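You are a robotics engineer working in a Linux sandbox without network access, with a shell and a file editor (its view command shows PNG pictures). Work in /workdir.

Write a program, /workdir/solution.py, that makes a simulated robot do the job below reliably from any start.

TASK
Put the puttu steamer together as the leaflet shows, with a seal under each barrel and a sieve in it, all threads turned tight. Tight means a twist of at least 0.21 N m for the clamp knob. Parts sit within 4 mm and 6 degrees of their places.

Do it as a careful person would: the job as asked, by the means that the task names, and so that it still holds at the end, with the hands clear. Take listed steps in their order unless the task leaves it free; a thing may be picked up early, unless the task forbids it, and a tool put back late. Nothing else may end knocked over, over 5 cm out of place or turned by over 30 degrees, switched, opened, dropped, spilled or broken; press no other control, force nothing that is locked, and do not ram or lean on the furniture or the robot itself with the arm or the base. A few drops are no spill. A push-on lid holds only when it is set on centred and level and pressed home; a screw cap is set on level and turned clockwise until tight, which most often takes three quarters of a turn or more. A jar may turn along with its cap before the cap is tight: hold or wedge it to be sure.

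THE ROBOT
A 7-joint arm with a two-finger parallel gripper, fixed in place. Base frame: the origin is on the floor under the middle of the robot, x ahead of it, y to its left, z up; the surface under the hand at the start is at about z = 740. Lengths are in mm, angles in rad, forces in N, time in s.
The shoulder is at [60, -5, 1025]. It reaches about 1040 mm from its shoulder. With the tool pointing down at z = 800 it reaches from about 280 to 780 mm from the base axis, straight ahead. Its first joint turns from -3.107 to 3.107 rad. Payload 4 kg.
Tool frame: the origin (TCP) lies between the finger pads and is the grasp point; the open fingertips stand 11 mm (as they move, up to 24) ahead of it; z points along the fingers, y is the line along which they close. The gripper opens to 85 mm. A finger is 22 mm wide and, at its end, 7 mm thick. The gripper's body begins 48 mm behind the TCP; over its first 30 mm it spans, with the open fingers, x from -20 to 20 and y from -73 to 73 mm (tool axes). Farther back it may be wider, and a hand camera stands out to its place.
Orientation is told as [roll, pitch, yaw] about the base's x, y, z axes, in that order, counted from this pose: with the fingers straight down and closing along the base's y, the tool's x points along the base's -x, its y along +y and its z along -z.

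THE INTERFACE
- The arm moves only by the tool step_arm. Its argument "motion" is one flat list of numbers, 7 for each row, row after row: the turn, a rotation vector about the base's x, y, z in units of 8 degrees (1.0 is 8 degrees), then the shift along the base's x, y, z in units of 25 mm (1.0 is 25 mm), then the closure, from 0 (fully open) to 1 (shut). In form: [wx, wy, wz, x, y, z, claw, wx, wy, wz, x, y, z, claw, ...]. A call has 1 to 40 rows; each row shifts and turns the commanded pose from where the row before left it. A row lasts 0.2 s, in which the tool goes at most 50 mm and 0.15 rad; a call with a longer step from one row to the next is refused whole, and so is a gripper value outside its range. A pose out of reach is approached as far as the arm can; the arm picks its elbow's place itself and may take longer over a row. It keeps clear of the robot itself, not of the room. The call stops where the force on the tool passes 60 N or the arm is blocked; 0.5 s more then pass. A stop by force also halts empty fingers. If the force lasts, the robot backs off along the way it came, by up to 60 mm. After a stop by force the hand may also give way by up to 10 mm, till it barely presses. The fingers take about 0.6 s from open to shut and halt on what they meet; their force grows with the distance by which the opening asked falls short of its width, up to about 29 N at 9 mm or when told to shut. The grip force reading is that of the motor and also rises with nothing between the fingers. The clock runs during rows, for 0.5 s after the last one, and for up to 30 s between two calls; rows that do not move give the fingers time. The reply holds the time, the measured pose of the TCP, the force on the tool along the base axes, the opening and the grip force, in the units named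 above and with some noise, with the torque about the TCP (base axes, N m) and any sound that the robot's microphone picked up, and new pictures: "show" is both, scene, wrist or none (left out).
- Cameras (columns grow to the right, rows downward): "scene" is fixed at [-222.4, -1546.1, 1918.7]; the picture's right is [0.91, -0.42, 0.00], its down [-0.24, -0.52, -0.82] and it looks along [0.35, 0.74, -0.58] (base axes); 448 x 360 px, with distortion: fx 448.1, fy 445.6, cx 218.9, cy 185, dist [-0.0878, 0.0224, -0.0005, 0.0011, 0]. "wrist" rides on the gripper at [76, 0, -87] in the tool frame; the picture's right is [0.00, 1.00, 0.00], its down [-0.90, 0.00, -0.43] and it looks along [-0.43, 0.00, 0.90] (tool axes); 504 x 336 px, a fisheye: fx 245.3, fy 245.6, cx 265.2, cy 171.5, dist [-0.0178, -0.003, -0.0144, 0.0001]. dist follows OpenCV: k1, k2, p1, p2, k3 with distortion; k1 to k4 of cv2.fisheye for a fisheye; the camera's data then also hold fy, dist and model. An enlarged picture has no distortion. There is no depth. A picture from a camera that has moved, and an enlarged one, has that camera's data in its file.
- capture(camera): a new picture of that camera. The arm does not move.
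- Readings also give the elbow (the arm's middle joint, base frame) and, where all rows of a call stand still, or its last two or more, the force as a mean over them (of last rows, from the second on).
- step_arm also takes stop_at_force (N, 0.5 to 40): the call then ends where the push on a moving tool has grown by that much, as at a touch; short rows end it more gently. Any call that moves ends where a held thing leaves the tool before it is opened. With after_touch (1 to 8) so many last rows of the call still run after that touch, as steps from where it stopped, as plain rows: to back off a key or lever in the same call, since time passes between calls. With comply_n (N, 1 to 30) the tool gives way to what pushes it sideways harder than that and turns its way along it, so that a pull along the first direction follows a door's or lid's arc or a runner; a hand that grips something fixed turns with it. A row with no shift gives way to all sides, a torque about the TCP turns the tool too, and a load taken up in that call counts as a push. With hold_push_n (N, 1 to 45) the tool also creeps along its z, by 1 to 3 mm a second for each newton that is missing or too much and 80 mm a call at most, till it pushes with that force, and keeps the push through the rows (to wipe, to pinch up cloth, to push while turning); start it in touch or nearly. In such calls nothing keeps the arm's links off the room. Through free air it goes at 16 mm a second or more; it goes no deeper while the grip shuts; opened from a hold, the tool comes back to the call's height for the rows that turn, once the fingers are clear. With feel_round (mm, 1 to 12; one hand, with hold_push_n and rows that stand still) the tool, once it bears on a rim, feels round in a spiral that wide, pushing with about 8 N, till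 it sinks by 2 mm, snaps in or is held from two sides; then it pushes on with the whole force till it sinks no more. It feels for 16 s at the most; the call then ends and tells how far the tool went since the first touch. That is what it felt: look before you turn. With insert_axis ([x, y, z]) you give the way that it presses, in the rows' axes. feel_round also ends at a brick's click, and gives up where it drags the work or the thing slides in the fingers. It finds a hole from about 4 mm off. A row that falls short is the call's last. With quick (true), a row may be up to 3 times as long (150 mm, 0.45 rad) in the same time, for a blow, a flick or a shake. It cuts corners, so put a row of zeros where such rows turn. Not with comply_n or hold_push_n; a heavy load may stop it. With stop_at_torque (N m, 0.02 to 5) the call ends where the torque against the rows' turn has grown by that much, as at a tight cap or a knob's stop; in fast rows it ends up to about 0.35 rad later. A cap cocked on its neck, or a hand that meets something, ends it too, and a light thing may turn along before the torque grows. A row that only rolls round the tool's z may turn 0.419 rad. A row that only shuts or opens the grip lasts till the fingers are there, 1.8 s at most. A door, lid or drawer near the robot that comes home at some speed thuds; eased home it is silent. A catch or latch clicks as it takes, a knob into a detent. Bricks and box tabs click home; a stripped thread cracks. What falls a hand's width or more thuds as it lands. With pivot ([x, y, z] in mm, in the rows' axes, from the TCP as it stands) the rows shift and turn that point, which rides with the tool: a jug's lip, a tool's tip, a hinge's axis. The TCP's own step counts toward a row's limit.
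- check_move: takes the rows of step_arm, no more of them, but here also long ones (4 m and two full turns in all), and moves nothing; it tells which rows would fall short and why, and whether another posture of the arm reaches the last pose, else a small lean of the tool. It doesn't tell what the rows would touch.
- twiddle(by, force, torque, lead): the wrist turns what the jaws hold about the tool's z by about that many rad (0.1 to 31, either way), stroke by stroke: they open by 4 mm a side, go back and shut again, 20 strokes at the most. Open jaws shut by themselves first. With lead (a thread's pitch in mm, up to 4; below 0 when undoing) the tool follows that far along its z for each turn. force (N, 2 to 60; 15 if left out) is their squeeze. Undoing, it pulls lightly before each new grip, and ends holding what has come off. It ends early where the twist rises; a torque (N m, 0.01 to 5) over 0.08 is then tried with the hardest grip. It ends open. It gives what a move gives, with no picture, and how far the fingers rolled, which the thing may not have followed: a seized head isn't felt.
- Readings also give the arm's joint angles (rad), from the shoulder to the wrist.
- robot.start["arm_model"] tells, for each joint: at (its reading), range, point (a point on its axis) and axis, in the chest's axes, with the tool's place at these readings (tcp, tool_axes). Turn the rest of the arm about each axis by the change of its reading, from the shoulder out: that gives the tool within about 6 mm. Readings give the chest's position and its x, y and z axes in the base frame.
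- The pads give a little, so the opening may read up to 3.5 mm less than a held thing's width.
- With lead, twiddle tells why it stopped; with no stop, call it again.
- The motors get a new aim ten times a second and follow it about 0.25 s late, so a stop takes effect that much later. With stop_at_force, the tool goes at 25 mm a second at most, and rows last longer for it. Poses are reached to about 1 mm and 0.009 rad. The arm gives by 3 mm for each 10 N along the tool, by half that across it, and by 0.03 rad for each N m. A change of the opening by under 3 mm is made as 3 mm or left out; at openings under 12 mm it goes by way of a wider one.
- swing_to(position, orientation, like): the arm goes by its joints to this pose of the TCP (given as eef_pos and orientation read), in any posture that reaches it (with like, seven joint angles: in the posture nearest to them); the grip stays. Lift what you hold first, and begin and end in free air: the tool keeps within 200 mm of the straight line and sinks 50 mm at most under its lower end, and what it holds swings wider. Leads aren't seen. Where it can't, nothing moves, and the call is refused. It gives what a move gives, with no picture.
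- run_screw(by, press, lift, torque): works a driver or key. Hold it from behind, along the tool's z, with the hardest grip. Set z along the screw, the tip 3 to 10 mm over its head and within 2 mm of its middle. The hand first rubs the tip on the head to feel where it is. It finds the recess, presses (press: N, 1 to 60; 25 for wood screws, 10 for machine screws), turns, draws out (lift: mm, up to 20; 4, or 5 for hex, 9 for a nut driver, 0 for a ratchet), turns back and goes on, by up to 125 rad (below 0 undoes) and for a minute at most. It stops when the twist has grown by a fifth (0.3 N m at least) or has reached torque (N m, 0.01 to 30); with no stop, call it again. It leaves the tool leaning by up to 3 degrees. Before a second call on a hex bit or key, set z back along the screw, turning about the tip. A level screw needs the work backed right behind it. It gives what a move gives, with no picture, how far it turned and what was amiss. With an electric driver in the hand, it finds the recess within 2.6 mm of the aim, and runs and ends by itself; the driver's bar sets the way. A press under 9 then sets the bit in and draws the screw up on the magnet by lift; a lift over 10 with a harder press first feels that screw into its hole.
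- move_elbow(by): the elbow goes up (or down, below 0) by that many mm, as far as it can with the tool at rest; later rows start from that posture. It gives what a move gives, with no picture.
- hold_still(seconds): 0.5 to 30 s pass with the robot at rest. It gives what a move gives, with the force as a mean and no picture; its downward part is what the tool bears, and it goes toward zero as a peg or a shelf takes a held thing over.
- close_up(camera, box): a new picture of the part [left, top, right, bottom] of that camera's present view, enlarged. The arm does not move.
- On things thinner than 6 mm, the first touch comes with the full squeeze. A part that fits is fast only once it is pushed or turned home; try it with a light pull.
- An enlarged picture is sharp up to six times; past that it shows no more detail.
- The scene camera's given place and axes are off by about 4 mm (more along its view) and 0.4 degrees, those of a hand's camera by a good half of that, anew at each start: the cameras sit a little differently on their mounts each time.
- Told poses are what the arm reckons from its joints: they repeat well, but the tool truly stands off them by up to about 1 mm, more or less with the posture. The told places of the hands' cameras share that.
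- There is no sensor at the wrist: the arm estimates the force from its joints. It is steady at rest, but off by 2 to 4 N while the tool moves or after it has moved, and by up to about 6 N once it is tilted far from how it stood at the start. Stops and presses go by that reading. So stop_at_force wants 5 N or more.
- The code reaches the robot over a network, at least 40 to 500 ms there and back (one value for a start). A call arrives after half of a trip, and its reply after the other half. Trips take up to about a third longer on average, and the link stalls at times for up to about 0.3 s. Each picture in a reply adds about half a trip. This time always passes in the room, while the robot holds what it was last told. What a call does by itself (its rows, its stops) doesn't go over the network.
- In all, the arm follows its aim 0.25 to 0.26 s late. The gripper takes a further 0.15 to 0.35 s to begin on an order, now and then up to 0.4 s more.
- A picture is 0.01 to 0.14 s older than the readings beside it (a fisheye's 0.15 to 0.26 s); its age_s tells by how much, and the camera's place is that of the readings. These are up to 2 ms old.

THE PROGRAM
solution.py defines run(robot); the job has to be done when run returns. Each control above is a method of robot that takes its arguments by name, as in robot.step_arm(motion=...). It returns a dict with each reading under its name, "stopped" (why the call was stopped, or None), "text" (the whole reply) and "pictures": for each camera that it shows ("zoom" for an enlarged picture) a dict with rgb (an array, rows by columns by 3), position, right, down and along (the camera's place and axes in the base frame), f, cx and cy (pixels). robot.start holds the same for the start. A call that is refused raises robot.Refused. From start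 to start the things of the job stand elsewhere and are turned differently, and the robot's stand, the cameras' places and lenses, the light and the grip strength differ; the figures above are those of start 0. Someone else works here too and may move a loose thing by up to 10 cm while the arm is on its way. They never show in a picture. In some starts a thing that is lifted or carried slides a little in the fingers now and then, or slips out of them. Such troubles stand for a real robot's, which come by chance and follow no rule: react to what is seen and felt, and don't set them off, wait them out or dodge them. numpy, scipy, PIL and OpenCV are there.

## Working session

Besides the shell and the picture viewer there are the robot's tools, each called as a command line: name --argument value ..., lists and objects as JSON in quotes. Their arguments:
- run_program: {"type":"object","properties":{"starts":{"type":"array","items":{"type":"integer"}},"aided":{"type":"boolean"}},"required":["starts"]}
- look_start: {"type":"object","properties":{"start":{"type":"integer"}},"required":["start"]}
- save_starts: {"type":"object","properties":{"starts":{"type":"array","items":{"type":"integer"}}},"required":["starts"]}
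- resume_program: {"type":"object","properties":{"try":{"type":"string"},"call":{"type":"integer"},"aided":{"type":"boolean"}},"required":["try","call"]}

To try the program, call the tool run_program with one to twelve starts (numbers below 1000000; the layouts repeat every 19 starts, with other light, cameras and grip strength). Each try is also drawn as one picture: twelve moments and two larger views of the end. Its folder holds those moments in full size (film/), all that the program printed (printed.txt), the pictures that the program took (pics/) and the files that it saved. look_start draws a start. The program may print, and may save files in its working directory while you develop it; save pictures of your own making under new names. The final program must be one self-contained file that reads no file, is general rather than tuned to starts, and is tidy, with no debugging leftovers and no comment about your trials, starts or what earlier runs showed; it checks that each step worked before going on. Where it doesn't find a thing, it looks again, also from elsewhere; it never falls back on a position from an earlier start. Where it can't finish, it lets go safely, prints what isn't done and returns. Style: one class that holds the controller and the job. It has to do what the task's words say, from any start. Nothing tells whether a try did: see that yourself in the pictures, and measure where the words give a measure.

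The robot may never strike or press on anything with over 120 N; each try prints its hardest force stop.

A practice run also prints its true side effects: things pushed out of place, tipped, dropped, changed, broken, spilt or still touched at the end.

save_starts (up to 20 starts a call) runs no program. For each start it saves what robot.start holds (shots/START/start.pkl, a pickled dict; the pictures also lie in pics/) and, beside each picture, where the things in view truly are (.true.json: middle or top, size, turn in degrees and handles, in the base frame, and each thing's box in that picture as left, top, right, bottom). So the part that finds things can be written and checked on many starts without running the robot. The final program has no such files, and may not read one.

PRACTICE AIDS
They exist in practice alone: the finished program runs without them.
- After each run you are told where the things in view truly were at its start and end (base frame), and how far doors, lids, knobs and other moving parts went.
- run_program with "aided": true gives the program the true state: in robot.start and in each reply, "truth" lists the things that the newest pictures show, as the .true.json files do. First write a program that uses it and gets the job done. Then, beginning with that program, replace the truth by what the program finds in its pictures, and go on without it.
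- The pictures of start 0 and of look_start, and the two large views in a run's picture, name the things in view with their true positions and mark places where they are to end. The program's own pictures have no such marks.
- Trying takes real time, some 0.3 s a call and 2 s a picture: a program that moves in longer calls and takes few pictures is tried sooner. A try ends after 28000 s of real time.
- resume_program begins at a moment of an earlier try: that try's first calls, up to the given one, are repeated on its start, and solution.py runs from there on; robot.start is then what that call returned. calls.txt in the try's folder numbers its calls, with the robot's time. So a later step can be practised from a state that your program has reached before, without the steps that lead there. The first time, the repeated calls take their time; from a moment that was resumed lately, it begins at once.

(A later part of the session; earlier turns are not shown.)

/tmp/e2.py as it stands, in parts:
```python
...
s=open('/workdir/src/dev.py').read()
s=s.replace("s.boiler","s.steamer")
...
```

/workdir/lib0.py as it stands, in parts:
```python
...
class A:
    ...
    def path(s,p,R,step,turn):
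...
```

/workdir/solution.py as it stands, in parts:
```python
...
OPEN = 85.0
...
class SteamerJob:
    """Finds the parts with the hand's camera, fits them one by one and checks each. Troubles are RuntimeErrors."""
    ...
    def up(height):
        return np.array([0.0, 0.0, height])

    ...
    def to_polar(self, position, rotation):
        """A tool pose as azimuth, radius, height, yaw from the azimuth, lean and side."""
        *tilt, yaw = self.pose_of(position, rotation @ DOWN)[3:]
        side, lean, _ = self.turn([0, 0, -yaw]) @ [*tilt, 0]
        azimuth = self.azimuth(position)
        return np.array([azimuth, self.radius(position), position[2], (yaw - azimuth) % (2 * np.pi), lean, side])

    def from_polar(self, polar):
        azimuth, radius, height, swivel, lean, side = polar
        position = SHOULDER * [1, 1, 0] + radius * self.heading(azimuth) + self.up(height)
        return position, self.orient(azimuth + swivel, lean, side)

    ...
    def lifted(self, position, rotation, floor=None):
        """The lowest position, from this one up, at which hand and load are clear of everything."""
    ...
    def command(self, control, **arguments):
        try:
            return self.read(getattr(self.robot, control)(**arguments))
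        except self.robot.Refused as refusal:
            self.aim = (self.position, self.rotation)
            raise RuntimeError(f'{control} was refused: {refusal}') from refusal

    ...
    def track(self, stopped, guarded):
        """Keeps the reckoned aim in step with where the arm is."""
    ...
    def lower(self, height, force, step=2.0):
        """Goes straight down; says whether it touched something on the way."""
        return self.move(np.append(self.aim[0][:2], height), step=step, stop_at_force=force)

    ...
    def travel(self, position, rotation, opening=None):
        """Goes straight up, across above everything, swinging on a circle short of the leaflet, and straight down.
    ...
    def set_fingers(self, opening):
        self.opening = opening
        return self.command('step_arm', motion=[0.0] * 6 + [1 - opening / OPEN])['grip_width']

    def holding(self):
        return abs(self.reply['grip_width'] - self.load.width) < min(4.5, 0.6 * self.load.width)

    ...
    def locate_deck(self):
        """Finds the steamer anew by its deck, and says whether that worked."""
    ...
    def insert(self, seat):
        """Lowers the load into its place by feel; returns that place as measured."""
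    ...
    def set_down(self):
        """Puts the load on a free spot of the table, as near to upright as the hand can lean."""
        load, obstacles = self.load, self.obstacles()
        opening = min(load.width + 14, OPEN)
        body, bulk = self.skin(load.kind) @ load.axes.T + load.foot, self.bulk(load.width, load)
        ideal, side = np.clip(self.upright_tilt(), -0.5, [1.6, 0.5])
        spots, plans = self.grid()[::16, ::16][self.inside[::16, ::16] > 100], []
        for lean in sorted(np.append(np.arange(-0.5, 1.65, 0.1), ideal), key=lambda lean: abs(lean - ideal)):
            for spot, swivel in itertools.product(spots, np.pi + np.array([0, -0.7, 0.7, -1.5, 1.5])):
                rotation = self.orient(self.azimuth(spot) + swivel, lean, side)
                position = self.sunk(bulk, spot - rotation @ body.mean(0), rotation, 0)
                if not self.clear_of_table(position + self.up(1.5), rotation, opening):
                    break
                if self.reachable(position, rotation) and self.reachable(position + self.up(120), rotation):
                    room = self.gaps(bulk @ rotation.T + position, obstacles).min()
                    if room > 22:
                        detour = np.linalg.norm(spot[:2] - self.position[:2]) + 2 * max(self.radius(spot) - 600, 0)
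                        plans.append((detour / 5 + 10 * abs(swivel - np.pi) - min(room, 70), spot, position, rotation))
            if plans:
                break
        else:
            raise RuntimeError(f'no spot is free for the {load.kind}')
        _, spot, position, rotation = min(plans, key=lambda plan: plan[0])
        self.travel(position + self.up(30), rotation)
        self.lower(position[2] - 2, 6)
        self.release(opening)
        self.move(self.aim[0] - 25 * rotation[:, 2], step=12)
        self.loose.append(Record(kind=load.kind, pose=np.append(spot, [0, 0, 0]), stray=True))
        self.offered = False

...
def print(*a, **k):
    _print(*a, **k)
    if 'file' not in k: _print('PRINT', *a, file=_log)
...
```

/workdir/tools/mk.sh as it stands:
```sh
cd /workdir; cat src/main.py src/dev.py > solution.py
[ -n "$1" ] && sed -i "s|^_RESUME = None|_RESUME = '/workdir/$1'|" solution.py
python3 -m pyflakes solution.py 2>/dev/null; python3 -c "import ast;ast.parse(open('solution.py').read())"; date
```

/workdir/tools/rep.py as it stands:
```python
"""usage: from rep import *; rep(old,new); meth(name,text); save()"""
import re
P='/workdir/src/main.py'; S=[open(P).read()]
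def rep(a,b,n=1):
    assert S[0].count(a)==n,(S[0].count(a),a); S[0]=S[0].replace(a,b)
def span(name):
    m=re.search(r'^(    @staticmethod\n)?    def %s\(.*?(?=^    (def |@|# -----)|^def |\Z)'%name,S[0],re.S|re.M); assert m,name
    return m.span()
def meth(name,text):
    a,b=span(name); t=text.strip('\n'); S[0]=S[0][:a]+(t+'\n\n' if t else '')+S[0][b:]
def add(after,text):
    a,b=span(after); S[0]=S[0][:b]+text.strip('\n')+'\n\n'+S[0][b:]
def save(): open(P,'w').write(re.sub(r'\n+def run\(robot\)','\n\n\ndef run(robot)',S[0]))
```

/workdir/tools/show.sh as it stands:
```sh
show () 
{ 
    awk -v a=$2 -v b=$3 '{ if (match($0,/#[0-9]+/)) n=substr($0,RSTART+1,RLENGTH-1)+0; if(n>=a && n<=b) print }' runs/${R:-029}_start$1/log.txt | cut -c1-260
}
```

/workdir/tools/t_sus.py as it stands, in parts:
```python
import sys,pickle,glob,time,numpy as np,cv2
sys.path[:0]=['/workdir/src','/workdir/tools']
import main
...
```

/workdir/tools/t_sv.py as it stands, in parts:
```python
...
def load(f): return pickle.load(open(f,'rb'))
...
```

```bash
cd /workdir; cat > /tmp/e12.py <<'EOF'
import sys; sys.path.insert(0,'/workdir/tools')
from rep import *
rep("""            for spot, swivel in itertools.product(spots, np.pi + np.array([0, -0.7, 0.7, -1.5, 1.5])):
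""","""            # A steep lean across the arm's plane would swing the elbow out low.
            for spot, swivel in itertools.product(spots, np.pi + np.array([0, -0.7, 0.7, -1.5, 1.5] if lean < 0.5 else [0])):
""")
rep("""        self.travel(position + self.up(30), rotation)
        self.lower(position[2] - 2, 6)
""","""        if lean > 0.5:
            nearer = self.from_polar(np.minimum(self.to_polar(position, rotation), [np.inf, 540, np.inf, np.inf, 0.4, np.inf]))
            self.travel(self.lifted(*nearer), nearer[1])
        self.travel(position + self.up(30), rotation)
        self.lower(position[2] - 2, 6)
""")
save()
EOF
python3 /tmp/e12.py
cat > src/exp3.py <<'EOF'


# ======================= experiment: forced drops =======================
_P = {'gasket': 0.4, 'deck': 0.4, 'knob': 0.5, 'weight': 0.6, 'seal': 0.3, 'barrel': 0.5, 'sieve': 0.4, 'lid': 0.4}
_SEED = 0
_run0 = run
def run(robot):
    rng = np.random.default_rng(_SEED + int(abs(robot.start['eef_pos'][0]) * 10))
    done = set(); of = SteamerJob.follow
    def follow(s, way, **guard):
        key = s.load and (s.load.kind, s.fitted[s.load.kind])
        if key and key not in done and _sys._getframe(2).f_code.co_name == 'sight_seat' and _sys._getframe(1).f_code.co_name == 'travel':
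            done.add(key)
            if rng.random() < _P[key[0]]:
                k = min(int(rng.integers(2, 16)), len(way) - 3); rows = []
                for i, polar in enumerate(way[:k + 3]):
                    p, R = s.from_polar(polar)
                    rows += [*Rotation.from_matrix(R @ s.aim[1].T).as_rotvec() / np.radians(8), *(p - s.aim[0]) / 25, 1.0 if i < k else 1 - (s.load.width + 8) / OPEN]
                    s.aim = (p, R)
                s.command('step_arm', motion=[float(v) for v in rows]); s.track(True, False)
                print('DROP', key, f'#{s.robot.n}', k, 'of', len(way), s.position, file=_log)
                s.set_fingers(0)
                if not s.holding(): raise RuntimeError(f'(forced) the {s.load.kind} left the fingers')
                raise RuntimeError('(forced) still held')
        return of(s, way, **guard)
    SteamerJob.follow = follow
    def tighten(s): s.tight = True; s.locate_deck()
    SteamerJob.tighten = tighten
    _run0(robot)
EOF
bash tools/mk.sh; cat src/exp3.py >> solution.py; python3 -m pyflakes solution.py
```

```text
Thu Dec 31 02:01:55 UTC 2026
python3.13: No module named pyflakes
```

run_program --starts '[0,1,2,3,4,7,8,11]' --aided true

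```text
start 0: the program ran to its end; ended at 3572 s after 1182 calls; force stops 0; side effects: none; picture: runs/034_start0/film.png
truly, at the start (base frame, mm): boiler gasket middle [477.0, -374.0, 744.0], turned -85.0 degrees; nozzle deck middle [493.0, 147.0, 755.0], turned -92.0 degrees; vent weight middle [398.0, 292.0, 756.0], turned 91.0 degrees; nozzle seal middle [254.0, 10.0, 744.0], turned 114.0 degrees; puttu barrel middle [646.0, 410.0, 808.0], turned -137.0 degrees; barrel sieve middle [276.0, -597.0, 792.0], turned -146.0 degrees; barrel lid middle [406.0, -570.0, 756.0], turned 168.0 degrees; nozzle seal middle [503.0, 334.0, 744.0], turned 52.0 degrees; puttu barrel middle [354.0, 355.0, 808.0], turned 47.0 degrees; barrel sieve middle [664.0, -484.0, 792.0], turned -1.0 degrees; barrel lid middle [251.0, -240.0, 756.0], turned 65.0 degrees; nozzle seal middle [288.0, 151.0, 744.0], turned 31.0 degrees; puttu barrel middle [614.0, 314.0, 808.0], turned -88.0 degrees; barrel sieve middle [350.0, -718.0, 792.0], turned -7.0 degrees; barrel lid middle [578.0, -632.0, 756.0], turned -31.0 degrees; clamp knob middle [614.0, -100.0, 751.0], turned 140.0 degrees
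truly, at the end (base frame, mm): boiler gasket middle [449.0, -119.0, 819.0], turned -102.0 degrees; nozzle deck middle [455.0, -107.0, 839.0], turned 150.0 degrees; vent weight middle [398.0, 292.0, 756.0], turned 91.0 degrees; nozzle seal middle [254.0, 10.0, 744.0], turned 114.0 degrees; puttu barrel middle [646.0, 410.0, 808.0], turned -137.0 degrees; barrel sieve middle [276.0, -597.0, 792.0], turned -146.0 degrees; barrel lid middle [406.0, -570.0, 756.0], turned 168.0 degrees; nozzle seal middle [503.0, 334.0, 744.0], turned 52.0 degrees; puttu barrel middle [354.0, 355.0, 808.0], turned 47.0 degrees; barrel sieve middle [664.0, -484.0, 792.0], turned -1.0 degrees; barrel lid middle [251.0, -240.0, 756.0], turned 65.0 degrees; nozzle seal middle [288.0, 151.0, 744.0], turned 31.0 degrees; puttu barrel middle [614.0, 314.0, 808.0], turned -88.0 degrees; barrel sieve middle [350.0, -718.0, 792.0], turned -7.0 degrees; barrel lid middle [578.0, -632.0, 756.0], turned -31.0 degrees; clamp knob middle [506.0, -218.0, 840.0], turned -7.0 degrees
(forced) the knob left the fingers
the knob is not where it was
the knob is not where it was
the knob is not where it was
the knob is not where it was
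the knob is not where it was
the knob is not where it was
no knob is to be seen
no knob is to be seen
no knob is to be seen
no knob is to be seen
no knob is to be seen
no knob is to be seen
no knob is to be seen
no knob is to be seen
no way on after 8 tries
not done: 3 x seal, 3 x lid, 3 x sieve, 1 x weight, 1 x knob, 3 x barrel, tightening the knobs

start 1: the program ran to its end; ended at 1041 s after 474 calls; force stops 1, the hardest at 61 N; side effects: none; picture: runs/034_start1/film.png
truly, at the start (base frame, mm): boiler gasket middle [653.0, -386.0, 744.0], turned -94.0 degrees; nozzle deck middle [576.0, 155.0, 755.0], turned -90.0 degrees; vent weight middle [346.0, -12.0, 756.0], turned 92.0 degrees; nozzle seal middle [410.0, 64.0, 744.0], turned -76.0 degrees; puttu barrel middle [434.0, 352.0, 808.0], turned -34.0 degrees; barrel sieve middle [359.0, -559.0, 792.0], turned 108.0 degrees; barrel lid middle [484.0, -690.0, 756.0], turned -139.0 degrees; nozzle seal middle [394.0, 180.0, 744.0], turned -98.0 degrees; puttu barrel middle [821.0, 240.0, 808.0], turned -49.0 degrees; barrel sieve middle [545.0, -568.0, 792.0], turned 115.0 degrees; barrel lid middle [459.0, -493.0, 756.0], turned -69.0 degrees; nozzle seal middle [394.0, 261.0, 744.0], turned -96.0 degrees; puttu barrel middle [493.0, 439.0, 808.0], turned 6.0 degrees; barrel sieve middle [697.0, -573.0, 792.0], turned 155.0 degrees; barrel lid middle [349.0, -664.0, 756.0], turned 110.0 degrees; clamp knob middle [385.0, -294.0, 751.0], turned 73.0 degrees
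truly, at the end (base frame, mm): boiler gasket middle [549.0, -120.0, 819.0], turned -136.0 degrees; nozzle deck middle [570.0, -40.0, 853.0], turned -176.0 degrees; vent weight middle [346.0, -12.0, 756.0], turned 92.0 degrees; nozzle seal middle [410.0, 64.0, 744.0], turned -76.0 degrees; puttu barrel middle [434.0, 352.0, 808.0], turned -34.0 degrees; barrel sieve middle [359.0, -559.0, 792.0], turned 108.0 degrees; barrel lid middle [484.0, -690.0, 756.0], turned -139.0 degrees; nozzle seal middle [394.0, 180.0, 744.0], turned -98.0 degrees; puttu barrel middle [821.0, 240.0, 808.0], turned -49.0 degrees; barrel sieve middle [545.0, -568.0, 792.0], turned 115.0 degrees; barrel lid middle [459.0, -493.0, 756.0], turned -69.0 degrees; nozzle seal middle [394.0, 261.0, 744.0], turned -96.0 degrees; puttu barrel middle [493.0, 439.0, 808.0], turned 6.0 degrees; barrel sieve middle [697.0, -573.0, 792.0], turned 155.0 degrees; barrel lid middle [349.0, -664.0, 756.0], turned 110.0 degrees; clamp knob middle [385.0, -294.0, 751.0], turned 73.0 degrees
(forced) the deck left the fingers
the deck is not where it was
the arm fell short
the arm fell short
the arm fell short
the arm fell short
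the arm fell short
stopped in row 24: the force on the tool passed its limit at 61 N (the readings are from after the stop); the commanded pose is now the measured one
no way on after 8 tries
not done: 1 x deck, 3 x seal, 3 x lid, 3 x sieve, 1 x weight, 3 x knob, 3 x barrel, tightening the knobs

start 2: the program ran to its end; ended at 1048 s after 444 calls; force stops 0; side effects: none; picture: runs/034_start2/film.png
truly, at the start (base frame, mm): boiler gasket middle [140.0, -604.0, 744.0], turned -134.0 degrees; nozzle deck middle [520.0, -185.0, 755.0], turned -135.0 degrees; vent weight middle [510.0, -378.0, 756.0], turned -10.0 degrees; nozzle seal middle [220.0, -182.0, 744.0], turned -156.0 degrees; puttu barrel middle [742.0, -275.0, 808.0], turned 22.0 degrees; barrel sieve middle [-90.0, -651.0, 792.0], turned -169.0 degrees; barrel lid middle [-31.0, -563.0, 756.0], turned -132.0 degrees; nozzle seal middle [321.0, -139.0, 744.0], turned -173.0 degrees; puttu barrel middle [683.0, -39.0, 808.0], turned -143.0 degrees; barrel sieve middle [74.0, -443.0, 792.0], turned -5.0 degrees; barrel lid middle [120.0, -819.0, 756.0], turned -12.0 degrees; nozzle seal middle [530.0, 56.0, 744.0], turned -60.0 degrees; puttu barrel middle [648.0, -382.0, 808.0], turned 37.0 degrees; barrel sieve middle [238.0, -758.0, 792.0], turned -60.0 degrees; barrel lid middle [-56.0, -771.0, 756.0], turned -76.0 degrees; clamp knob middle [-116.0, -533.0, 751.0], turned 173.0 degrees
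truly, at the end (base frame, mm): boiler gasket middle [303.0, -403.0, 819.0], turned -154.0 degrees; nozzle deck middle [318.0, -400.0, 839.0], turned 105.0 degrees; vent weight middle [510.0, -378.0, 756.0], turned -10.0 degrees; nozzle seal middle [220.0, -182.0, 744.0], turned -156.0 degrees; puttu barrel middle [742.0, -275.0, 808.0], turned 22.0 degrees; barrel sieve middle [-90.0, -651.0, 792.0], turned -169.0 degrees; barrel lid middle [-31.0, -563.0, 756.0], turned -132.0 degrees; nozzle seal middle [321.0, -139.0, 744.0], turned -173.0 degrees; puttu barrel middle [683.0, -39.0, 808.0], turned -143.0 degrees; barrel sieve middle [74.0, -443.0, 792.0], turned -5.0 degrees; barrel lid middle [120.0, -819.0, 756.0], turned -12.0 degrees; nozzle seal middle [530.0, 56.0, 744.0], turned -60.0 degrees; puttu barrel middle [648.0, -382.0, 808.0], turned 37.0 degrees; barrel sieve middle [238.0, -758.0, 792.0], turned -60.0 degrees; barrel lid middle [-56.0, -771.0, 756.0], turned -76.0 degrees; clamp knob middle [275.0, -514.0, 840.0], turned 92.0 degrees
(forced) the knob left the fingers
no knob is to be seen
the knob is not where it was
the knob is not where it was
the knob is not where it was
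the knob is not where it was
the knob is not where it was
the knob is not where it was
the knob is not where it was
no way on after 8 tries
not done: 3 x seal, 3 x lid, 3 x sieve, 1 x weight, 1 x knob, 3 x barrel, tightening the knobs

start 3: the program ran to its end; ended at 344 s after 196 calls; force stops 0; side effects: none; picture: runs/034_start3/film.png
truly, at the start (base frame, mm): boiler gasket middle [174.0, -608.0, 744.0], turned 133.0 degrees; nozzle deck middle [714.0, -258.0, 755.0], turned 137.0 degrees; vent weight middle [258.0, -298.0, 756.0], turned -141.0 degrees; nozzle seal middle [364.0, -149.0, 744.0], turned 74.0 degrees; puttu barrel middle [525.0, -72.0, 808.0], turned 174.0 degrees; barrel sieve middle [14.0, -691.0, 792.0], turned -32.0 degrees; barrel lid middle [103.0, -469.0, 756.0], turned -125.0 degrees; nozzle seal middle [595.0, 13.0, 744.0], turned 30.0 degrees; puttu barrel middle [815.0, -36.0, 808.0], turned -108.0 degrees; barrel sieve middle [141.0, -875.0, 792.0], turned 89.0 degrees; barrel lid middle [-159.0, -699.0, 756.0], turned 58.0 degrees; nozzle seal middle [469.0, -210.0, 744.0], turned 22.0 degrees; puttu barrel middle [686.0, 57.0, 808.0], turned 53.0 degrees; barrel sieve middle [324.0, -842.0, 792.0], turned 7.0 degrees; barrel lid middle [-75.0, -653.0, 756.0], turned 21.0 degrees; clamp knob middle [29.0, -563.0, 751.0], turned -138.0 degrees
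truly, at the end (base frame, mm): boiler gasket middle [230.0, -526.0, 771.0], turned 129.0 degrees; nozzle deck middle [714.0, -258.0, 755.0], turned 137.0 degrees; vent weight middle [258.0, -298.0, 756.0], turned -141.0 degrees; nozzle seal middle [364.0, -149.0, 744.0], turned 74.0 degrees; puttu barrel middle [525.0, -72.0, 808.0], turned 174.0 degrees; barrel sieve middle [14.0, -691.0, 792.0], turned -32.0 degrees; barrel lid middle [103.0, -469.0, 756.0], turned -125.0 degrees; nozzle seal middle [595.0, 13.0, 744.0], turned 30.0 degrees; puttu barrel middle [815.0, -36.0, 808.0], turned -108.0 degrees; barrel sieve middle [141.0, -875.0, 792.0], turned 89.0 degrees; barrel lid middle [-159.0, -699.0, 756.0], turned 58.0 degrees; nozzle seal middle [469.0, -210.0, 744.0], turned 22.0 degrees; puttu barrel middle [686.0, 57.0, 808.0], turned 53.0 degrees; barrel sieve middle [324.0, -842.0, 792.0], turned 7.0 degrees; barrel lid middle [-75.0, -653.0, 756.0], turned 21.0 degrees; clamp knob middle [29.0, -563.0, 751.0], turned -138.0 degrees
the gasket is not where it was
(forced) the gasket left the fingers
the gasket is not where it was
the arm fell short
the gasket is not where it was
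the gasket is not where it was
the arm fell short
the arm fell short
no way on after 8 tries
not done: 1 x deck, 1 x gasket, 3 x seal, 3 x lid, 3 x sieve, 1 x weight, 3 x knob, 3 x barrel, tightening the knobs

start 4: the program ran to its end; ended at 567 s after 288 calls; force stops 0; side effects: none; picture: runs/034_start4/film.png
truly, at the start (base frame, mm): boiler gasket middle [577.0, -329.0, 744.0], turned 172.0 degrees; nozzle deck middle [560.0, 191.0, 755.0], turned -91.0 degrees; vent weight middle [371.0, 212.0, 756.0], turned 160.0 degrees; nozzle seal middle [369.0, 137.0, 744.0], turned 163.0 degrees; puttu barrel middle [479.0, 375.0, 808.0], turned -70.0 degrees; barrel sieve middle [537.0, -533.0, 792.0], turned -80.0 degrees; barrel lid middle [381.0, -296.0, 756.0], turned 68.0 degrees; nozzle seal middle [388.0, 290.0, 744.0], turned 167.0 degrees; puttu barrel middle [593.0, 441.0, 808.0], turned 10.0 degrees; barrel sieve middle [452.0, -609.0, 792.0], turned -9.0 degrees; barrel lid middle [602.0, -628.0, 756.0], turned 87.0 degrees; nozzle seal middle [373.0, 449.0, 744.0], turned -66.0 degrees; puttu barrel middle [763.0, 327.0, 808.0], turned 39.0 degrees; barrel sieve middle [672.0, -494.0, 792.0], turned 45.0 degrees; barrel lid middle [371.0, -626.0, 756.0], turned 82.0 degrees; clamp knob middle [345.0, -464.0, 751.0], turned -9.0 degrees
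truly, at the end (base frame, mm): nozzle deck middle [540.0, -81.0, 839.0], turned -92.0 degrees; vent weight middle [371.0, 212.0, 756.0], turned 160.0 degrees; nozzle seal middle [369.0, 137.0, 744.0], turned 163.0 degrees; puttu barrel middle [479.0, 375.0, 808.0], turned -70.0 degrees; barrel sieve middle [537.0, -533.0, 792.0], turned -80.0 degrees; barrel lid middle [381.0, -296.0, 756.0], turned 68.0 degrees; nozzle seal middle [388.0, 290.0, 744.0], turned 167.0 degrees; puttu barrel middle [593.0, 441.0, 808.0], turned 10.0 degrees; barrel sieve middle [452.0, -609.0, 792.0], turned -9.0 degrees; barrel lid middle [602.0, -628.0, 756.0], turned 87.0 degrees; nozzle seal middle [373.0, 449.0, 744.0], turned -66.0 degrees; puttu barrel middle [763.0, 327.0, 808.0], turned 39.0 degrees; barrel sieve middle [672.0, -494.0, 792.0], turned 45.0 degrees; barrel lid middle [371.0, -626.0, 756.0], turned 82.0 degrees; clamp knob middle [345.0, -464.0, 751.0], turned -9.0 degrees; clamp knob middle [440.0, -77.0, 841.0], turned 125.0 degrees
the knob does not sit right
the arm fell short
the arm fell short
the arm fell short
the arm fell short
the arm fell short
the arm fell short
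the arm fell short
no way on after 8 tries
not done: 3 x seal, 3 x lid, 3 x sieve, 1 x weight, 3 x knob, 3 x barrel, tightening the knobs

start 7: the program ran to its end; ended at 332 s after 176 calls; force stops 0; side effects: none; picture: runs/034_start7/film.png
truly, at the start (base frame, mm): boiler gasket middle [457.0, -452.0, 744.0], turned 1.0 degrees; nozzle deck middle [461.0, 130.0, 755.0], turned -82.0 degrees; vent weight middle [272.0, -102.0, 756.0], turned 147.0 degrees; nozzle seal middle [263.0, 286.0, 744.0], turned -155.0 degrees; puttu barrel middle [273.0, 201.0, 808.0], turned -131.0 degrees; barrel sieve middle [483.0, -761.0, 792.0], turned 140.0 degrees; barrel lid middle [489.0, -613.0, 756.0], turned 44.0 degrees; nozzle seal middle [274.0, 44.0, 744.0], turned -105.0 degrees; puttu barrel middle [727.0, 159.0, 808.0], turned 115.0 degrees; barrel sieve middle [310.0, -638.0, 792.0], turned -172.0 degrees; barrel lid middle [343.0, -759.0, 756.0], turned -154.0 degrees; nozzle seal middle [437.0, 403.0, 744.0], turned -41.0 degrees; puttu barrel middle [588.0, 336.0, 808.0], turned -24.0 degrees; barrel sieve middle [739.0, -431.0, 792.0], turned 103.0 degrees; barrel lid middle [269.0, -488.0, 756.0], turned -61.0 degrees; clamp knob middle [253.0, -305.0, 751.0], turned 69.0 degrees
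truly, at the end (base frame, mm): boiler gasket middle [419.0, -386.0, 770.0], turned 4.0 degrees; nozzle deck middle [461.0, 130.0, 755.0], turned -82.0 degrees; vent weight middle [272.0, -102.0, 756.0], turned 147.0 degrees; nozzle seal middle [263.0, 286.0, 744.0], turned -155.0 degrees; puttu barrel middle [273.0, 201.0, 808.0], turned -131.0 degrees; barrel sieve middle [483.0, -761.0, 792.0], turned 140.0 degrees; barrel lid middle [489.0, -613.0, 756.0], turned 44.0 degrees; nozzle seal middle [274.0, 44.0, 744.0], turned -105.0 degrees; puttu barrel middle [727.0, 159.0, 808.0], turned 115.0 degrees; barrel sieve middle [310.0, -638.0, 792.0], turned -172.0 degrees; barrel lid middle [343.0, -759.0, 756.0], turned -154.0 degrees; nozzle seal middle [437.0, 403.0, 744.0], turned -41.0 degrees; puttu barrel middle [588.0, 336.0, 808.0], turned -24.0 degrees; barrel sieve middle [739.0, -431.0, 792.0], turned 103.0 degrees; barrel lid middle [269.0, -488.0, 756.0], turned -61.0 degrees; clamp knob middle [253.0, -305.0, 751.0], turned 69.0 degrees
(forced) the gasket left the fingers
the gasket is not where it was
the gasket is not where it was
the gasket is not where it was
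the gasket is not where it was
the arm fell short
the arm fell short
the arm fell short
no way on after 8 tries
not done: 1 x deck, 1 x gasket, 3 x seal, 3 x lid, 3 x sieve, 1 x weight, 3 x knob, 3 x barrel, tightening the knobs

start 8: the program ran to its end; ended at 1003 s after 437 calls; force stops 0; side effects: none; picture: runs/034_start8/film.png
truly, at the start (base frame, mm): boiler gasket middle [508.0, -284.0, 744.0], turned -86.0 degrees; nozzle deck middle [493.0, 245.0, 755.0], turned -90.0 degrees; vent weight middle [241.0, 186.0, 756.0], turned -46.0 degrees; nozzle seal middle [268.0, 112.0, 744.0], turned 106.0 degrees; puttu barrel middle [331.0, 383.0, 808.0], turned -85.0 degrees; barrel sieve middle [602.0, -524.0, 792.0], turned -108.0 degrees; barrel lid middle [380.0, -463.0, 756.0], turned 41.0 degrees; nozzle seal middle [306.0, 204.0, 744.0], turned -79.0 degrees; puttu barrel middle [519.0, 540.0, 808.0], turned -133.0 degrees; barrel sieve middle [525.0, -442.0, 792.0], turned 37.0 degrees; barrel lid middle [279.0, -544.0, 756.0], turned -173.0 degrees; nozzle seal middle [336.0, 520.0, 744.0], turned -166.0 degrees; puttu barrel middle [524.0, 423.0, 808.0], turned 9.0 degrees; barrel sieve middle [762.0, -405.0, 792.0], turned 45.0 degrees; barrel lid middle [488.0, -571.0, 756.0], turned 6.0 degrees; clamp knob middle [265.0, -154.0, 751.0], turned -78.0 degrees
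truly, at the end (base frame, mm): boiler gasket middle [450.0, -20.0, 819.0], turned -10.0 degrees; nozzle deck middle [436.0, -21.0, 839.0], turned -90.0 degrees; vent weight middle [241.0, 186.0, 756.0], turned -46.0 degrees; nozzle seal middle [268.0, 112.0, 744.0], turned 106.0 degrees; puttu barrel middle [331.0, 383.0, 808.0], turned -85.0 degrees; barrel sieve middle [602.0, -524.0, 792.0], turned -108.0 degrees; barrel lid middle [380.0, -463.0, 756.0], turned 41.0 degrees; nozzle seal middle [306.0, 204.0, 744.0], turned -79.0 degrees; puttu barrel middle [519.0, 540.0, 808.0], turned -133.0 degrees; barrel sieve middle [525.0, -442.0, 792.0], turned 37.0 degrees; barrel lid middle [279.0, -544.0, 756.0], turned -173.0 degrees; nozzle seal middle [336.0, 520.0, 744.0], turned -166.0 degrees; puttu barrel middle [524.0, 423.0, 808.0], turned 9.0 degrees; barrel sieve middle [762.0, -405.0, 792.0], turned 45.0 degrees; barrel lid middle [488.0, -571.0, 756.0], turned 6.0 degrees; clamp knob middle [507.0, -120.0, 840.0], turned 176.0 degrees
(forced) the knob left the fingers
the fingers missed the knob
the knob had to be set upright
the knob had to be set upright
the knob had to be set upright
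the knob had to be set upright
the knob had to be set upright
the knob had to be set upright
no way on after 8 tries
not done: 3 x seal, 3 x lid, 3 x sieve, 1 x weight, 1 x knob, 3 x barrel, tightening the knobs

start 11: the program ran to its end; ended at 676 s after 317 calls; force stops 0; side effects: none; picture: runs/034_start11/film.png
truly, at the start (base frame, mm): boiler gasket middle [683.0, -392.0, 744.0], turned 74.0 degrees; nozzle deck middle [476.0, 205.0, 755.0], turned -90.0 degrees; vent weight middle [325.0, -282.0, 756.0], turned 29.0 degrees; nozzle seal middle [304.0, 146.0, 744.0], turned 148.0 degrees; puttu barrel middle [389.0, 486.0, 808.0], turned -103.0 degrees; barrel sieve middle [294.0, -552.0, 792.0], turned 178.0 degrees; barrel lid middle [245.0, -365.0, 756.0], turned 62.0 degrees; nozzle seal middle [361.0, 386.0, 744.0], turned 34.0 degrees; puttu barrel middle [686.0, 380.0, 808.0], turned 109.0 degrees; barrel sieve middle [409.0, -459.0, 792.0], turned -42.0 degrees; barrel lid middle [475.0, -601.0, 756.0], turned 70.0 degrees; nozzle seal middle [292.0, 267.0, 744.0], turned 149.0 degrees; puttu barrel middle [480.0, 382.0, 808.0], turned 3.0 degrees; barrel sieve middle [486.0, -494.0, 792.0], turned 12.0 degrees; barrel lid middle [412.0, -333.0, 756.0], turned 93.0 degrees; clamp knob middle [325.0, -334.0, 751.0], turned 125.0 degrees
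truly, at the end (base frame, mm): boiler gasket middle [449.0, -69.0, 819.0], turned 18.0 degrees; nozzle deck middle [437.0, -70.0, 839.0], turned -90.0 degrees; vent weight middle [325.0, -282.0, 756.0], turned 29.0 degrees; nozzle seal middle [304.0, 146.0, 744.0], turned 148.0 degrees; puttu barrel middle [389.0, 486.0, 808.0], turned -103.0 degrees; barrel sieve middle [294.0, -552.0, 792.0], turned 178.0 degrees; barrel lid middle [245.0, -365.0, 756.0], turned 62.0 degrees; nozzle seal middle [361.0, 386.0, 744.0], turned 34.0 degrees; puttu barrel middle [686.0, 380.0, 808.0], turned 109.0 degrees; barrel sieve middle [409.0, -459.0, 792.0], turned -42.0 degrees; barrel lid middle [475.0, -601.0, 756.0], turned 70.0 degrees; nozzle seal middle [292.0, 267.0, 744.0], turned 149.0 degrees; puttu barrel middle [480.0, 382.0, 808.0], turned 3.0 degrees; barrel sieve middle [486.0, -494.0, 792.0], turned 12.0 degrees; barrel lid middle [412.0, -333.0, 756.0], turned 93.0 degrees; clamp knob middle [506.0, -168.0, 840.0], turned 40.0 degrees
(forced) the knob left the fingers
the arm fell short
the arm fell short
the arm fell short
the arm fell short
the arm fell short
the arm fell short
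the arm fell short
no way on after 8 tries
not done: 3 x seal, 3 x lid, 3 x sieve, 1 x weight, 1 x knob, 3 x barrel, tightening the knobs
```

```bash
cd /workdir; cat >> tools/show.sh <<'EOF'
key () { awk -v a=$2 -v b=$3 '{ if (match($0,/#[0-9]+/)) n=substr($0,RSTART+1,RLENGTH-1)+0; if(n>=a && n<=b) print }' runs/${R:-029}_start$1/log.txt | grep -v "^  #" | cut -c1-${W:-200}; }
calls () { show $1 $2 $3 | sed "s/\['mean force[^]]*\]'\]//" | cut -c1-${W:-200}; }
EOF
. tools/show.sh; R=034; echo 11; n=$(grep -m1 DROP runs/034_start11/log.txt | grep -o '#[0-9]*' | tr -d '#'); calls 11 $n $((n+2)); key 11 $n $((n+45)); grep -m2 -B4 "fell short" runs/034_start11/log.txt | cut -c1-330
```

```text
11
  #179 t419.1 rows6  p[333.6, -392.1, 824.0] F[0.4, -0.1, -0.1] T-0.13 w37.7 j7 0.126 e[147, -257, 1347] 
DROP ('knob', 2) #179 3 of 29 [ 333.6 -392.1  824. ]
  #180 t420.6 rows1  p[333.5, -392.0, 824.2] F[0.7, 0.0, 0.3] T-0.23 w0.0 j7 0.127 e[146, -257, 1347] 
PRINT (forced) the knob left the fingers
  #181 t422.0 rows1  p[333.5, -392.0, 824.2] F[0.7, -0.2, 0.3] T-0.23 w8.1 j7 0.127 e[146, -257, 1347] 
DROP ('knob', 2) #179 3 of 29 [ 333.6 -392.1  824. ]
PRINT (forced) the knob left the fingers
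ELBOW #189 t437.3 [30.2, 281.9, 1336.1] [355.9, 146.4, 1115.6] [-1.491, -0.728, -0.855, 1.798, -0.794, 1.695, 1.038] None
ELBOW #193 t445.6 [181.1, 103.9, 1415.0] [583.0, 291.4, 1108.9] [-2.543, -0.382, -2.918, 1.278, -0.145, 1.058, 0.143] None
PRINT the arm fell short
ELBOW #200 t458.6 [348.9, 33.8, 1329.0] [536.3, -340.2, 1109.1] [-3.063, -0.747, -1.553, 1.302, -1.044, 1.436, 0.684] None
ELBOW #204 t465.9 [34.0, 115.9, 1428.1] [377.6, -112.9, 1112.5] [-1.408, -0.278, -0.75, 1.85, -0.314, 1.176, 0.382] None
ELBOW #208 t472.9 [25.0, 277.0, 1340.2] [355.7, 146.2, 1115.5] [-1.473, -0.714, -0.867, 1.794, -0.777, 1.677, 1.012] None
ELBOW #212 t480.7 [171.1, 127.2, 1410.9] [583.1, 291.6, 1109.2] [-2.389, -0.403, -2.674, 1.272, -0.276, 1.077, 0.23] None
PRINT the arm fell short
ELBOW #219 t493.6 [346.2, 34.1, 1331.9] [535.0, -339.6, 1108.8] [-3.063, -0.738, -1.564, 1.309, -1.037, 1.429, 0.691] None
ELBOW #223 t500.8 [30.8, 112.0, 1429.0] [377.6, -112.8, 1113.5] [-1.382, -0.269, -0.738, 1.847, -0.298, 1.178, 0.363] None
  #192 t441.8 rows2  p[582.9, 291.5, 1108.7] F[-1.2, 0.6, -1.8] T-0.07 w85.3 j7 0.724 e[179, 303, 1292] ['mean force: [-1.16, 0.68, -1.9]']
ELBOW #193 t445.6 [181.1, 103.9, 1415.0] [583.0, 291.4, 1108.9] [-2.543, -0.382, -2.918, 1.278, -0.145, 1.058, 0.143] None
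  #194 t449.6 rows16  p[677.7, -37.8, 1109.1] F[-2.8, 0.7, -0.6] T-0.13 w85.3 j7 0.346 e[252, 80, 1391] ['mean force: [-1.54, 0.29, -0.18]']
  #196 t454.2 rows16  p[536.3, -340.4, 1108.9] F[-1.6, 0.0, 0.9] T-0.03 w85.3 j7 0.7 e[356, 34, 1322] ['out of reach, approached as far as the arm can: row 13 (row 13: joint 1 at its end (1 is at the shoulder); sho']
PRINT the arm fell short
--
  #211 t477.4 rows2  p[583.0, 291.6, 1109.4] F[-1.5, 1.0, -0.8] T-0.19 w85.3 j7 0.719 e[177, 300, 1296] ['mean force: [-1.4, 0.99, -0.87]']
ELBOW #212 t480.7 [171.1, 127.2, 1410.9] [583.1, 291.6, 1109.2] [-2.389, -0.403, -2.674, 1.272, -0.276, 1.077, 0.23] None
  #213 t484.7 rows16  p[677.1, -37.6, 1108.8] F[-1.5, 0.1, -0.6] T0.01 w85.3 j7 0.363 e[253, 82, 1390] ['mean force: [-0.86, -0.06, -0.22]']
  #215 t489.2 rows16  p[534.9, -339.8, 1108.8] F[-0.3, 0.5, 0.7] T-0.05 w85.3 j7 0.702 e[351, 35, 1327] ['out of reach, approached as far as the arm can: row 13 (row 13: joint 1 at its end (1 is at the shoulder); sho']
PRINT the arm fell short
```

```bash
cd /workdir; for s in 1 3 4 7; do echo == $s; grep -m1 -B4 "fell short" runs/034_start$s/log.txt | cut -c1-330; done; grep -m2 "out of reach" runs/034_start4/calls.txt | cut -c1-600
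```

```text
== 1
FIT 017_measure_boiler_boiler #137 share 0.34 at [ 551.17 -120.81  740.  ] d [ 0.1 -0.2  0. ] [0. 0. 0.] 
PLAN_GRASP #137 t255.0 ('deck', 898, array([3.26, 0.7 ]), 0)
  #138 t256.3 rows2  p[537.4, -117.5, 1000.2] F[-0.8, 0.0, -1.6] T0.06 w85.2 j7 0.164 e[169, 3, 1431] ['mean force: [-0.73, 0.16, -1.55]']
  #139 t262.1 rows25  p[935.2, -105.0, 1057.8] F[0.4, 1.5, -1.5] T-0.21 w24.5 j7 0.164 e[443, -63, 1188] ['out of reach, approached as far as the arm can: row 17 (row 17: joint 4 at its end (1 is at the shoulder); sho']
PRINT the arm fell short
== 3
  #99 t195.3 rows16  p[608.2, -285.7, 1109.0] F[1.8, 0.0, -1.6] T-0.09 w85.2 j7 0.539 e[319, 34, 1355] ['mean force: [1.7, 0.13, -1.07]']
  #101 t196.4 rows2  p[608.1, -285.7, 1109.1] F[1.6, 0.0, -1.6] T-0.09 w85.2 j7 0.539 e[319, 34, 1355] ['mean force: [1.58, -0.1, -1.57]']
ELBOW #102 t197.3 [318.9, 34.0, 1355.0] [608.2, -285.8, 1109.1] [-3.063, -0.653, -1.897, 1.182, -0.843, 1.316, 0.539] None
  #103 t199.7 rows16  p[454.7, -367.8, 1109.5] F[3.0, 0.9, -0.2] T-0.26 w85.2 j7 0.728 e[321, 33, 1353] ['out of reach, approached as far as the arm can: row 7 (row 7: joint 1 at its end (1 is at the shoulder); short']
PRINT the arm fell short
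== 4
  #139 t320.3 rows16  p[620.5, -262.0, 1108.5] F[0.8, 0.3, 0.9] T-0.04 w85.1 j7 0.483 e[298, 34, 1371] ['mean force: [1.29, 0.46, 1.18]']
  #141 t321.7 rows2  p[620.4, -262.1, 1108.5] F[0.7, 0.3, 0.9] T-0.03 w85.1 j7 0.483 e[298, 34, 1371] ['mean force: [0.71, 0.35, 0.91]']
ELBOW #142 t322.7 [297.8, 34.1, 1371.0] [620.4, -262.0, 1108.5] [-3.061, -0.593, -2.053, 1.194, -0.723, 1.239, 0.483] None
  #143 t325.2 rows16  p[452.6, -370.0, 1109.7] F[0.1, 1.0, 2.6] T-0.07 w85.1 j7 0.684 e[300, 32, 1369] ['out of reach, approached as far as the arm can: row 8 (row 8: joint 1 at its end (1 is at the shoulder); short']
PRINT the arm fell short
== 7
  #157 t309.4 rows6  p[358.0, -448.0, 913.2] F[0.6, 1.0, -0.7] T-0.02 w38.3 j7 -0.061 e[144, -255, 1349] ['mean force: [0.64, 1.17, -0.3]']
  #158 t310.6 rows2  p[357.9, -447.9, 912.9] F[0.6, 1.0, -0.7] T-0.01 w38.3 j7 -0.061 e[144, -255, 1349] ['mean force: [0.63, 0.99, -0.72]']
  #159 t315.7 rows19  p[396.0, -20.9, 1112.0] F[0.3, 0.1, 0.0] T0.2 w85.1 j7 0.344 e[1, 95, 1430] ['mean force: [0.08, 0.53, 0.18]']
  #161 t317.1 rows11  p[396.5, -19.1, 1112.1] F[1.1, 0.0, -0.3] T0.22 w85.1 j7 0.339 e[1, 95, 1430] ["out of reach, approached as far as the arm can: row 2 (row 2: the arm would meet the robot's body; short by 37"]
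PRINT the arm fell short
```

```bash
cd /workdir; . tools/show.sh; R=034; for s in 0 2 8; do echo == $s; n=$(grep -m1 DROP runs/034_start$s/log.txt | grep -o '#[0-9]*' | tr -d '#'); W=230 key $s $n $((n+90)) | grep -v "ELBOW\|locate_deck"; done; echo == 4; W=230 key 4 118 135
```

```text
== 0
DROP ('knob', 0) #121 12 of 15 [ 325.  -119.8  894.9]
PRINT (forced) the knob left the fingers
DETECT #139 t342.8 (None, array([ 449.74, -119.5 ,  740.  ,    0.  ,    0.  ,    3.14]), [], [('sea', 289, 151), ('sea', 504, 336), ('sea', 254, 11), ('lid', 254, -241), ('lid', 579, -631), ('lid', 409, -569), ('sie', 664, -481), 
SUSPECTS #139 t342.8 [array([643.75, 428.75, 740.  ]), array([616.25, 493.75, 740.  ]), array([706.25, 461.25, 740.  ])]
MATCH_STRAY #147 t375.1 ('knob', 4, 'score -0.01', array([660.79, 411.85, 809.88]), 9, [])
MATCH_STRAY #147 t375.1 ('barrel', 4, 'score 0.18', array([643.82, 411.06, 807.5 ]), 0, [([646.0, 410.0, 808.0], 0), ([614.0, 314.0, 808.0], 0)])
MATCH_STRAY #155 t407.5 ('knob', 4, 'score -0.07', array([599.6 , 543.99, 751.  ]), 0, [])
MATCH_STRAY #155 t407.5 ('barrel', 4, 'score 0.24', array([583.86, 553.98, 766.05]), 90, [])
MATCH_STRAY #163 t440.4 ('knob', 4, 'score 0.03', array([660.04, 409.5 , 811.15]), 56, [])
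MATCH_STRAY #163 t440.4 ('barrel', 4, 'score 0.15', array([695.44, 544.87, 766.05]), 90, [([646.0, 410.0, 808.0], 0)])
MATCH_STRAY #171 t464.3 ('knob', 4, 'score 0.27', array([ 331.41, -119.6 ,  751.  ]), 0, [])
MATCH_STRAY #171 t464.3 ('barrel', 4, 'score -0.07', array([248.12, -11.97, 766.05]), 90, [])
MATCH_STRAY #179 t495.5 ('barrel', 4, 'score 0.22', array([643.41, 412.45, 807.5 ]), 0, [([646.0, 410.0, 808.0], 0), ([614.0, 314.0, 808.0], 0)])
MATCH_STRAY #187 t518.1 ('barrel', 4, 'score -0.09', array([268.86,  17.95, 766.05]), 90, [])
PLAN_GRASP #189 t524.2 ('knob', 297, array([3.53, 0.1 ]), 0)
FIT 019_pick_knob #192 share 0.12 at [ 339.16 -122.07  740.  ] d [ 7.75 -2.46  0.  ] [0. 0. 0.] 
PRINT the knob is not where it was
DETECT #209 t563.4 (None, array([ 449.7 , -119.72,  740.  ,    0.  ,    0.  ,    3.14]), [], [('sea', 289, 151), ('sea', 501, 336), ('sea', 254, 11), ('lid', 254, -241), ('lid', 579, -631), ('lid', 409, -569), ('sie', 279, -596), 
SUSPECTS #209 t563.4 [array([643.75, 431.25, 740.  ]), array([613.75, 498.75, 740.  ])]
== 2
DROP ('knob', 0) #77 12 of 26 [ 211.7 -295.1  885.9]
PRINT (forced) the knob left the fingers
DETECT #95 t202.0 (None, array([ 306.17, -403.62,  740.  ,    0.  ,    0.  ,    2.35]), [], [('sea', 324, -139), ('sea', 531, 59), ('sea', 224, -181), ('lid', -29, -564), ('lid', 121, -819), ('lid', -54, -771), ('sie', -86, -651),
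SUSPECTS #95 t202.0 [array([ 213.75, -293.75,  740.  ])]
MATCH_STRAY #103 t224.0 ('knob', 4, 'score 0.22', array([ 211.33, -294.13,  751.  ]), 0, [])
MATCH_STRAY #111 t246.1 ('knob', 4, 'score 0.23', array([ 211.38, -294.4 ,  751.  ]), 0, [])
MATCH_STRAY #121 t272.2 ('knob', 4, 'score 0.07', array([ 212.9 , -470.44,  774.73]), 70, [])
PLAN_GRASP #123 t278.3 ('knob', 329, array([3.14, 0.  ]), 0)
FIT 019_pick_knob #126 share 0.78 at [ 117.57 -323.96  740.  ] d [-1.18 -0.21  0.  ] [0. 0. 0.] 
PLAN_PLACING #130 t292.3 [ 3.4 -0. ]
FIT 020_sight_seat_stud #132 share 0.54 at [ 223.69 -322.73  740.  ] d [-3.14  0.62  0.  ] [0. 0. 0.] 
FIT 021_measure_load_knob #133 share 0.79 at [ 218.22 -314.42  868.07] d [-0.89 -0.49  3.47] [0. 0. 0.] 
INSERT #136 t302.7 ('knob', np.float64(96.4), array([ 0.14, -0.18]))
== 8
DROP ('knob', 2) #179 8 of 25 [ 436.8 -189.6  886.4]
PRINT (forced) the knob left the fingers
NEWPLACE #189 clamp knob [ 441. -179.  751.] 180
DETECT #197 t414.2 (None, array([450.17, -20.75, 740.  ,   0.  ,   0.  ,   3.14]), [], [('sea', 306, 204), ('sea', 266, 111), ('sea', 336, 521), ('lid', 381, -459), ('lid', 489, -566), ('lid', 284, -541), ('sie', 524, -441), ('sie
SUSPECTS #197 t414.2 [array([ 443.75, -178.75,  740.  ])]
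MATCH_STRAY #207 t436.0 ('knob', 4, 'score 0.91', array([ 440.29, -179.78,  751.02]), 180, [([507.0, -120.0, 840.0], 0)])
PLAN_RESCUE #209 t441.9 ('knob', array([ -0.46, 423.38, 767.4 ,   1.93,  -0.5 ,  -0.  ]), 30)
PRINT the fingers missed the knob
NEWPLACE #223 clamp knob [ 407. -271.  751.] 180
DETECT #231 t483.4 (None, array([449.86, -21.48, 740.  ,   0.  ,   0.  ,   3.14]), [], [('sea', 306, 204), ('sea', 266, 111), ('sea', 336, 521), ('lid', 381, -459), ('lid', 489, -566), ('lid', 284, -541), ('sie', 601, -521), ('sie
SUSPECTS #231 t483.4 [array([ 408.75, -271.25,  740.  ])]
MATCH_STRAY #239 t502.6 ('knob', 4, 'score 0.97', array([ 406.91, -271.8 ,  751.02]), 180, [])
PLAN_RESCUE #241 t509.0 ('knob', array([ -0.66, 448.61, 767.4 ,   3.19,  -0.5 ,  -0.  ]), 30)
SET_DOWN #251 t537.7 [  0.52 842.07 776.4    3.14   1.    -0.01]
PRINT the knob had to be set upright
NEWPLACE #260 clamp knob [819. 439. 755.] 88
DETECT #268 t568.0 (None, array([450.07, -21.26, 740.  ,   0.  ,   0.  ,   3.14]), [], [('sea', 306, 204), ('sea', 266, 114), ('sea', 336, 521), ('lid', 381, -459), ('lid', 489, -569), ('lid', 284, -539), ('sie', 524, -441), ('sie
SUSPECTS #268 t568.0 [array([823.75, 441.25, 740.  ])]
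== 4
FIT 020_sits_knob #122 share 0.77 at [439.9  -76.48 830.26] d [ 4.11 -7.11  1.06] [0. 0. 0.] 
FIT 021_sits_knob #124 share 0.29 at [440.15 -74.96 831.95] d [ 4.36 -5.6   2.75] [0. 0. 0.] 
PRINT the knob does not sit right
ELBOW #132 t304.5 [19.0, 318.0, 1296.9] [324.8, 198.4, 1115.6] [-1.464, -0.855, -0.775, 1.794, -0.881, 1.868, 1.185] None
```

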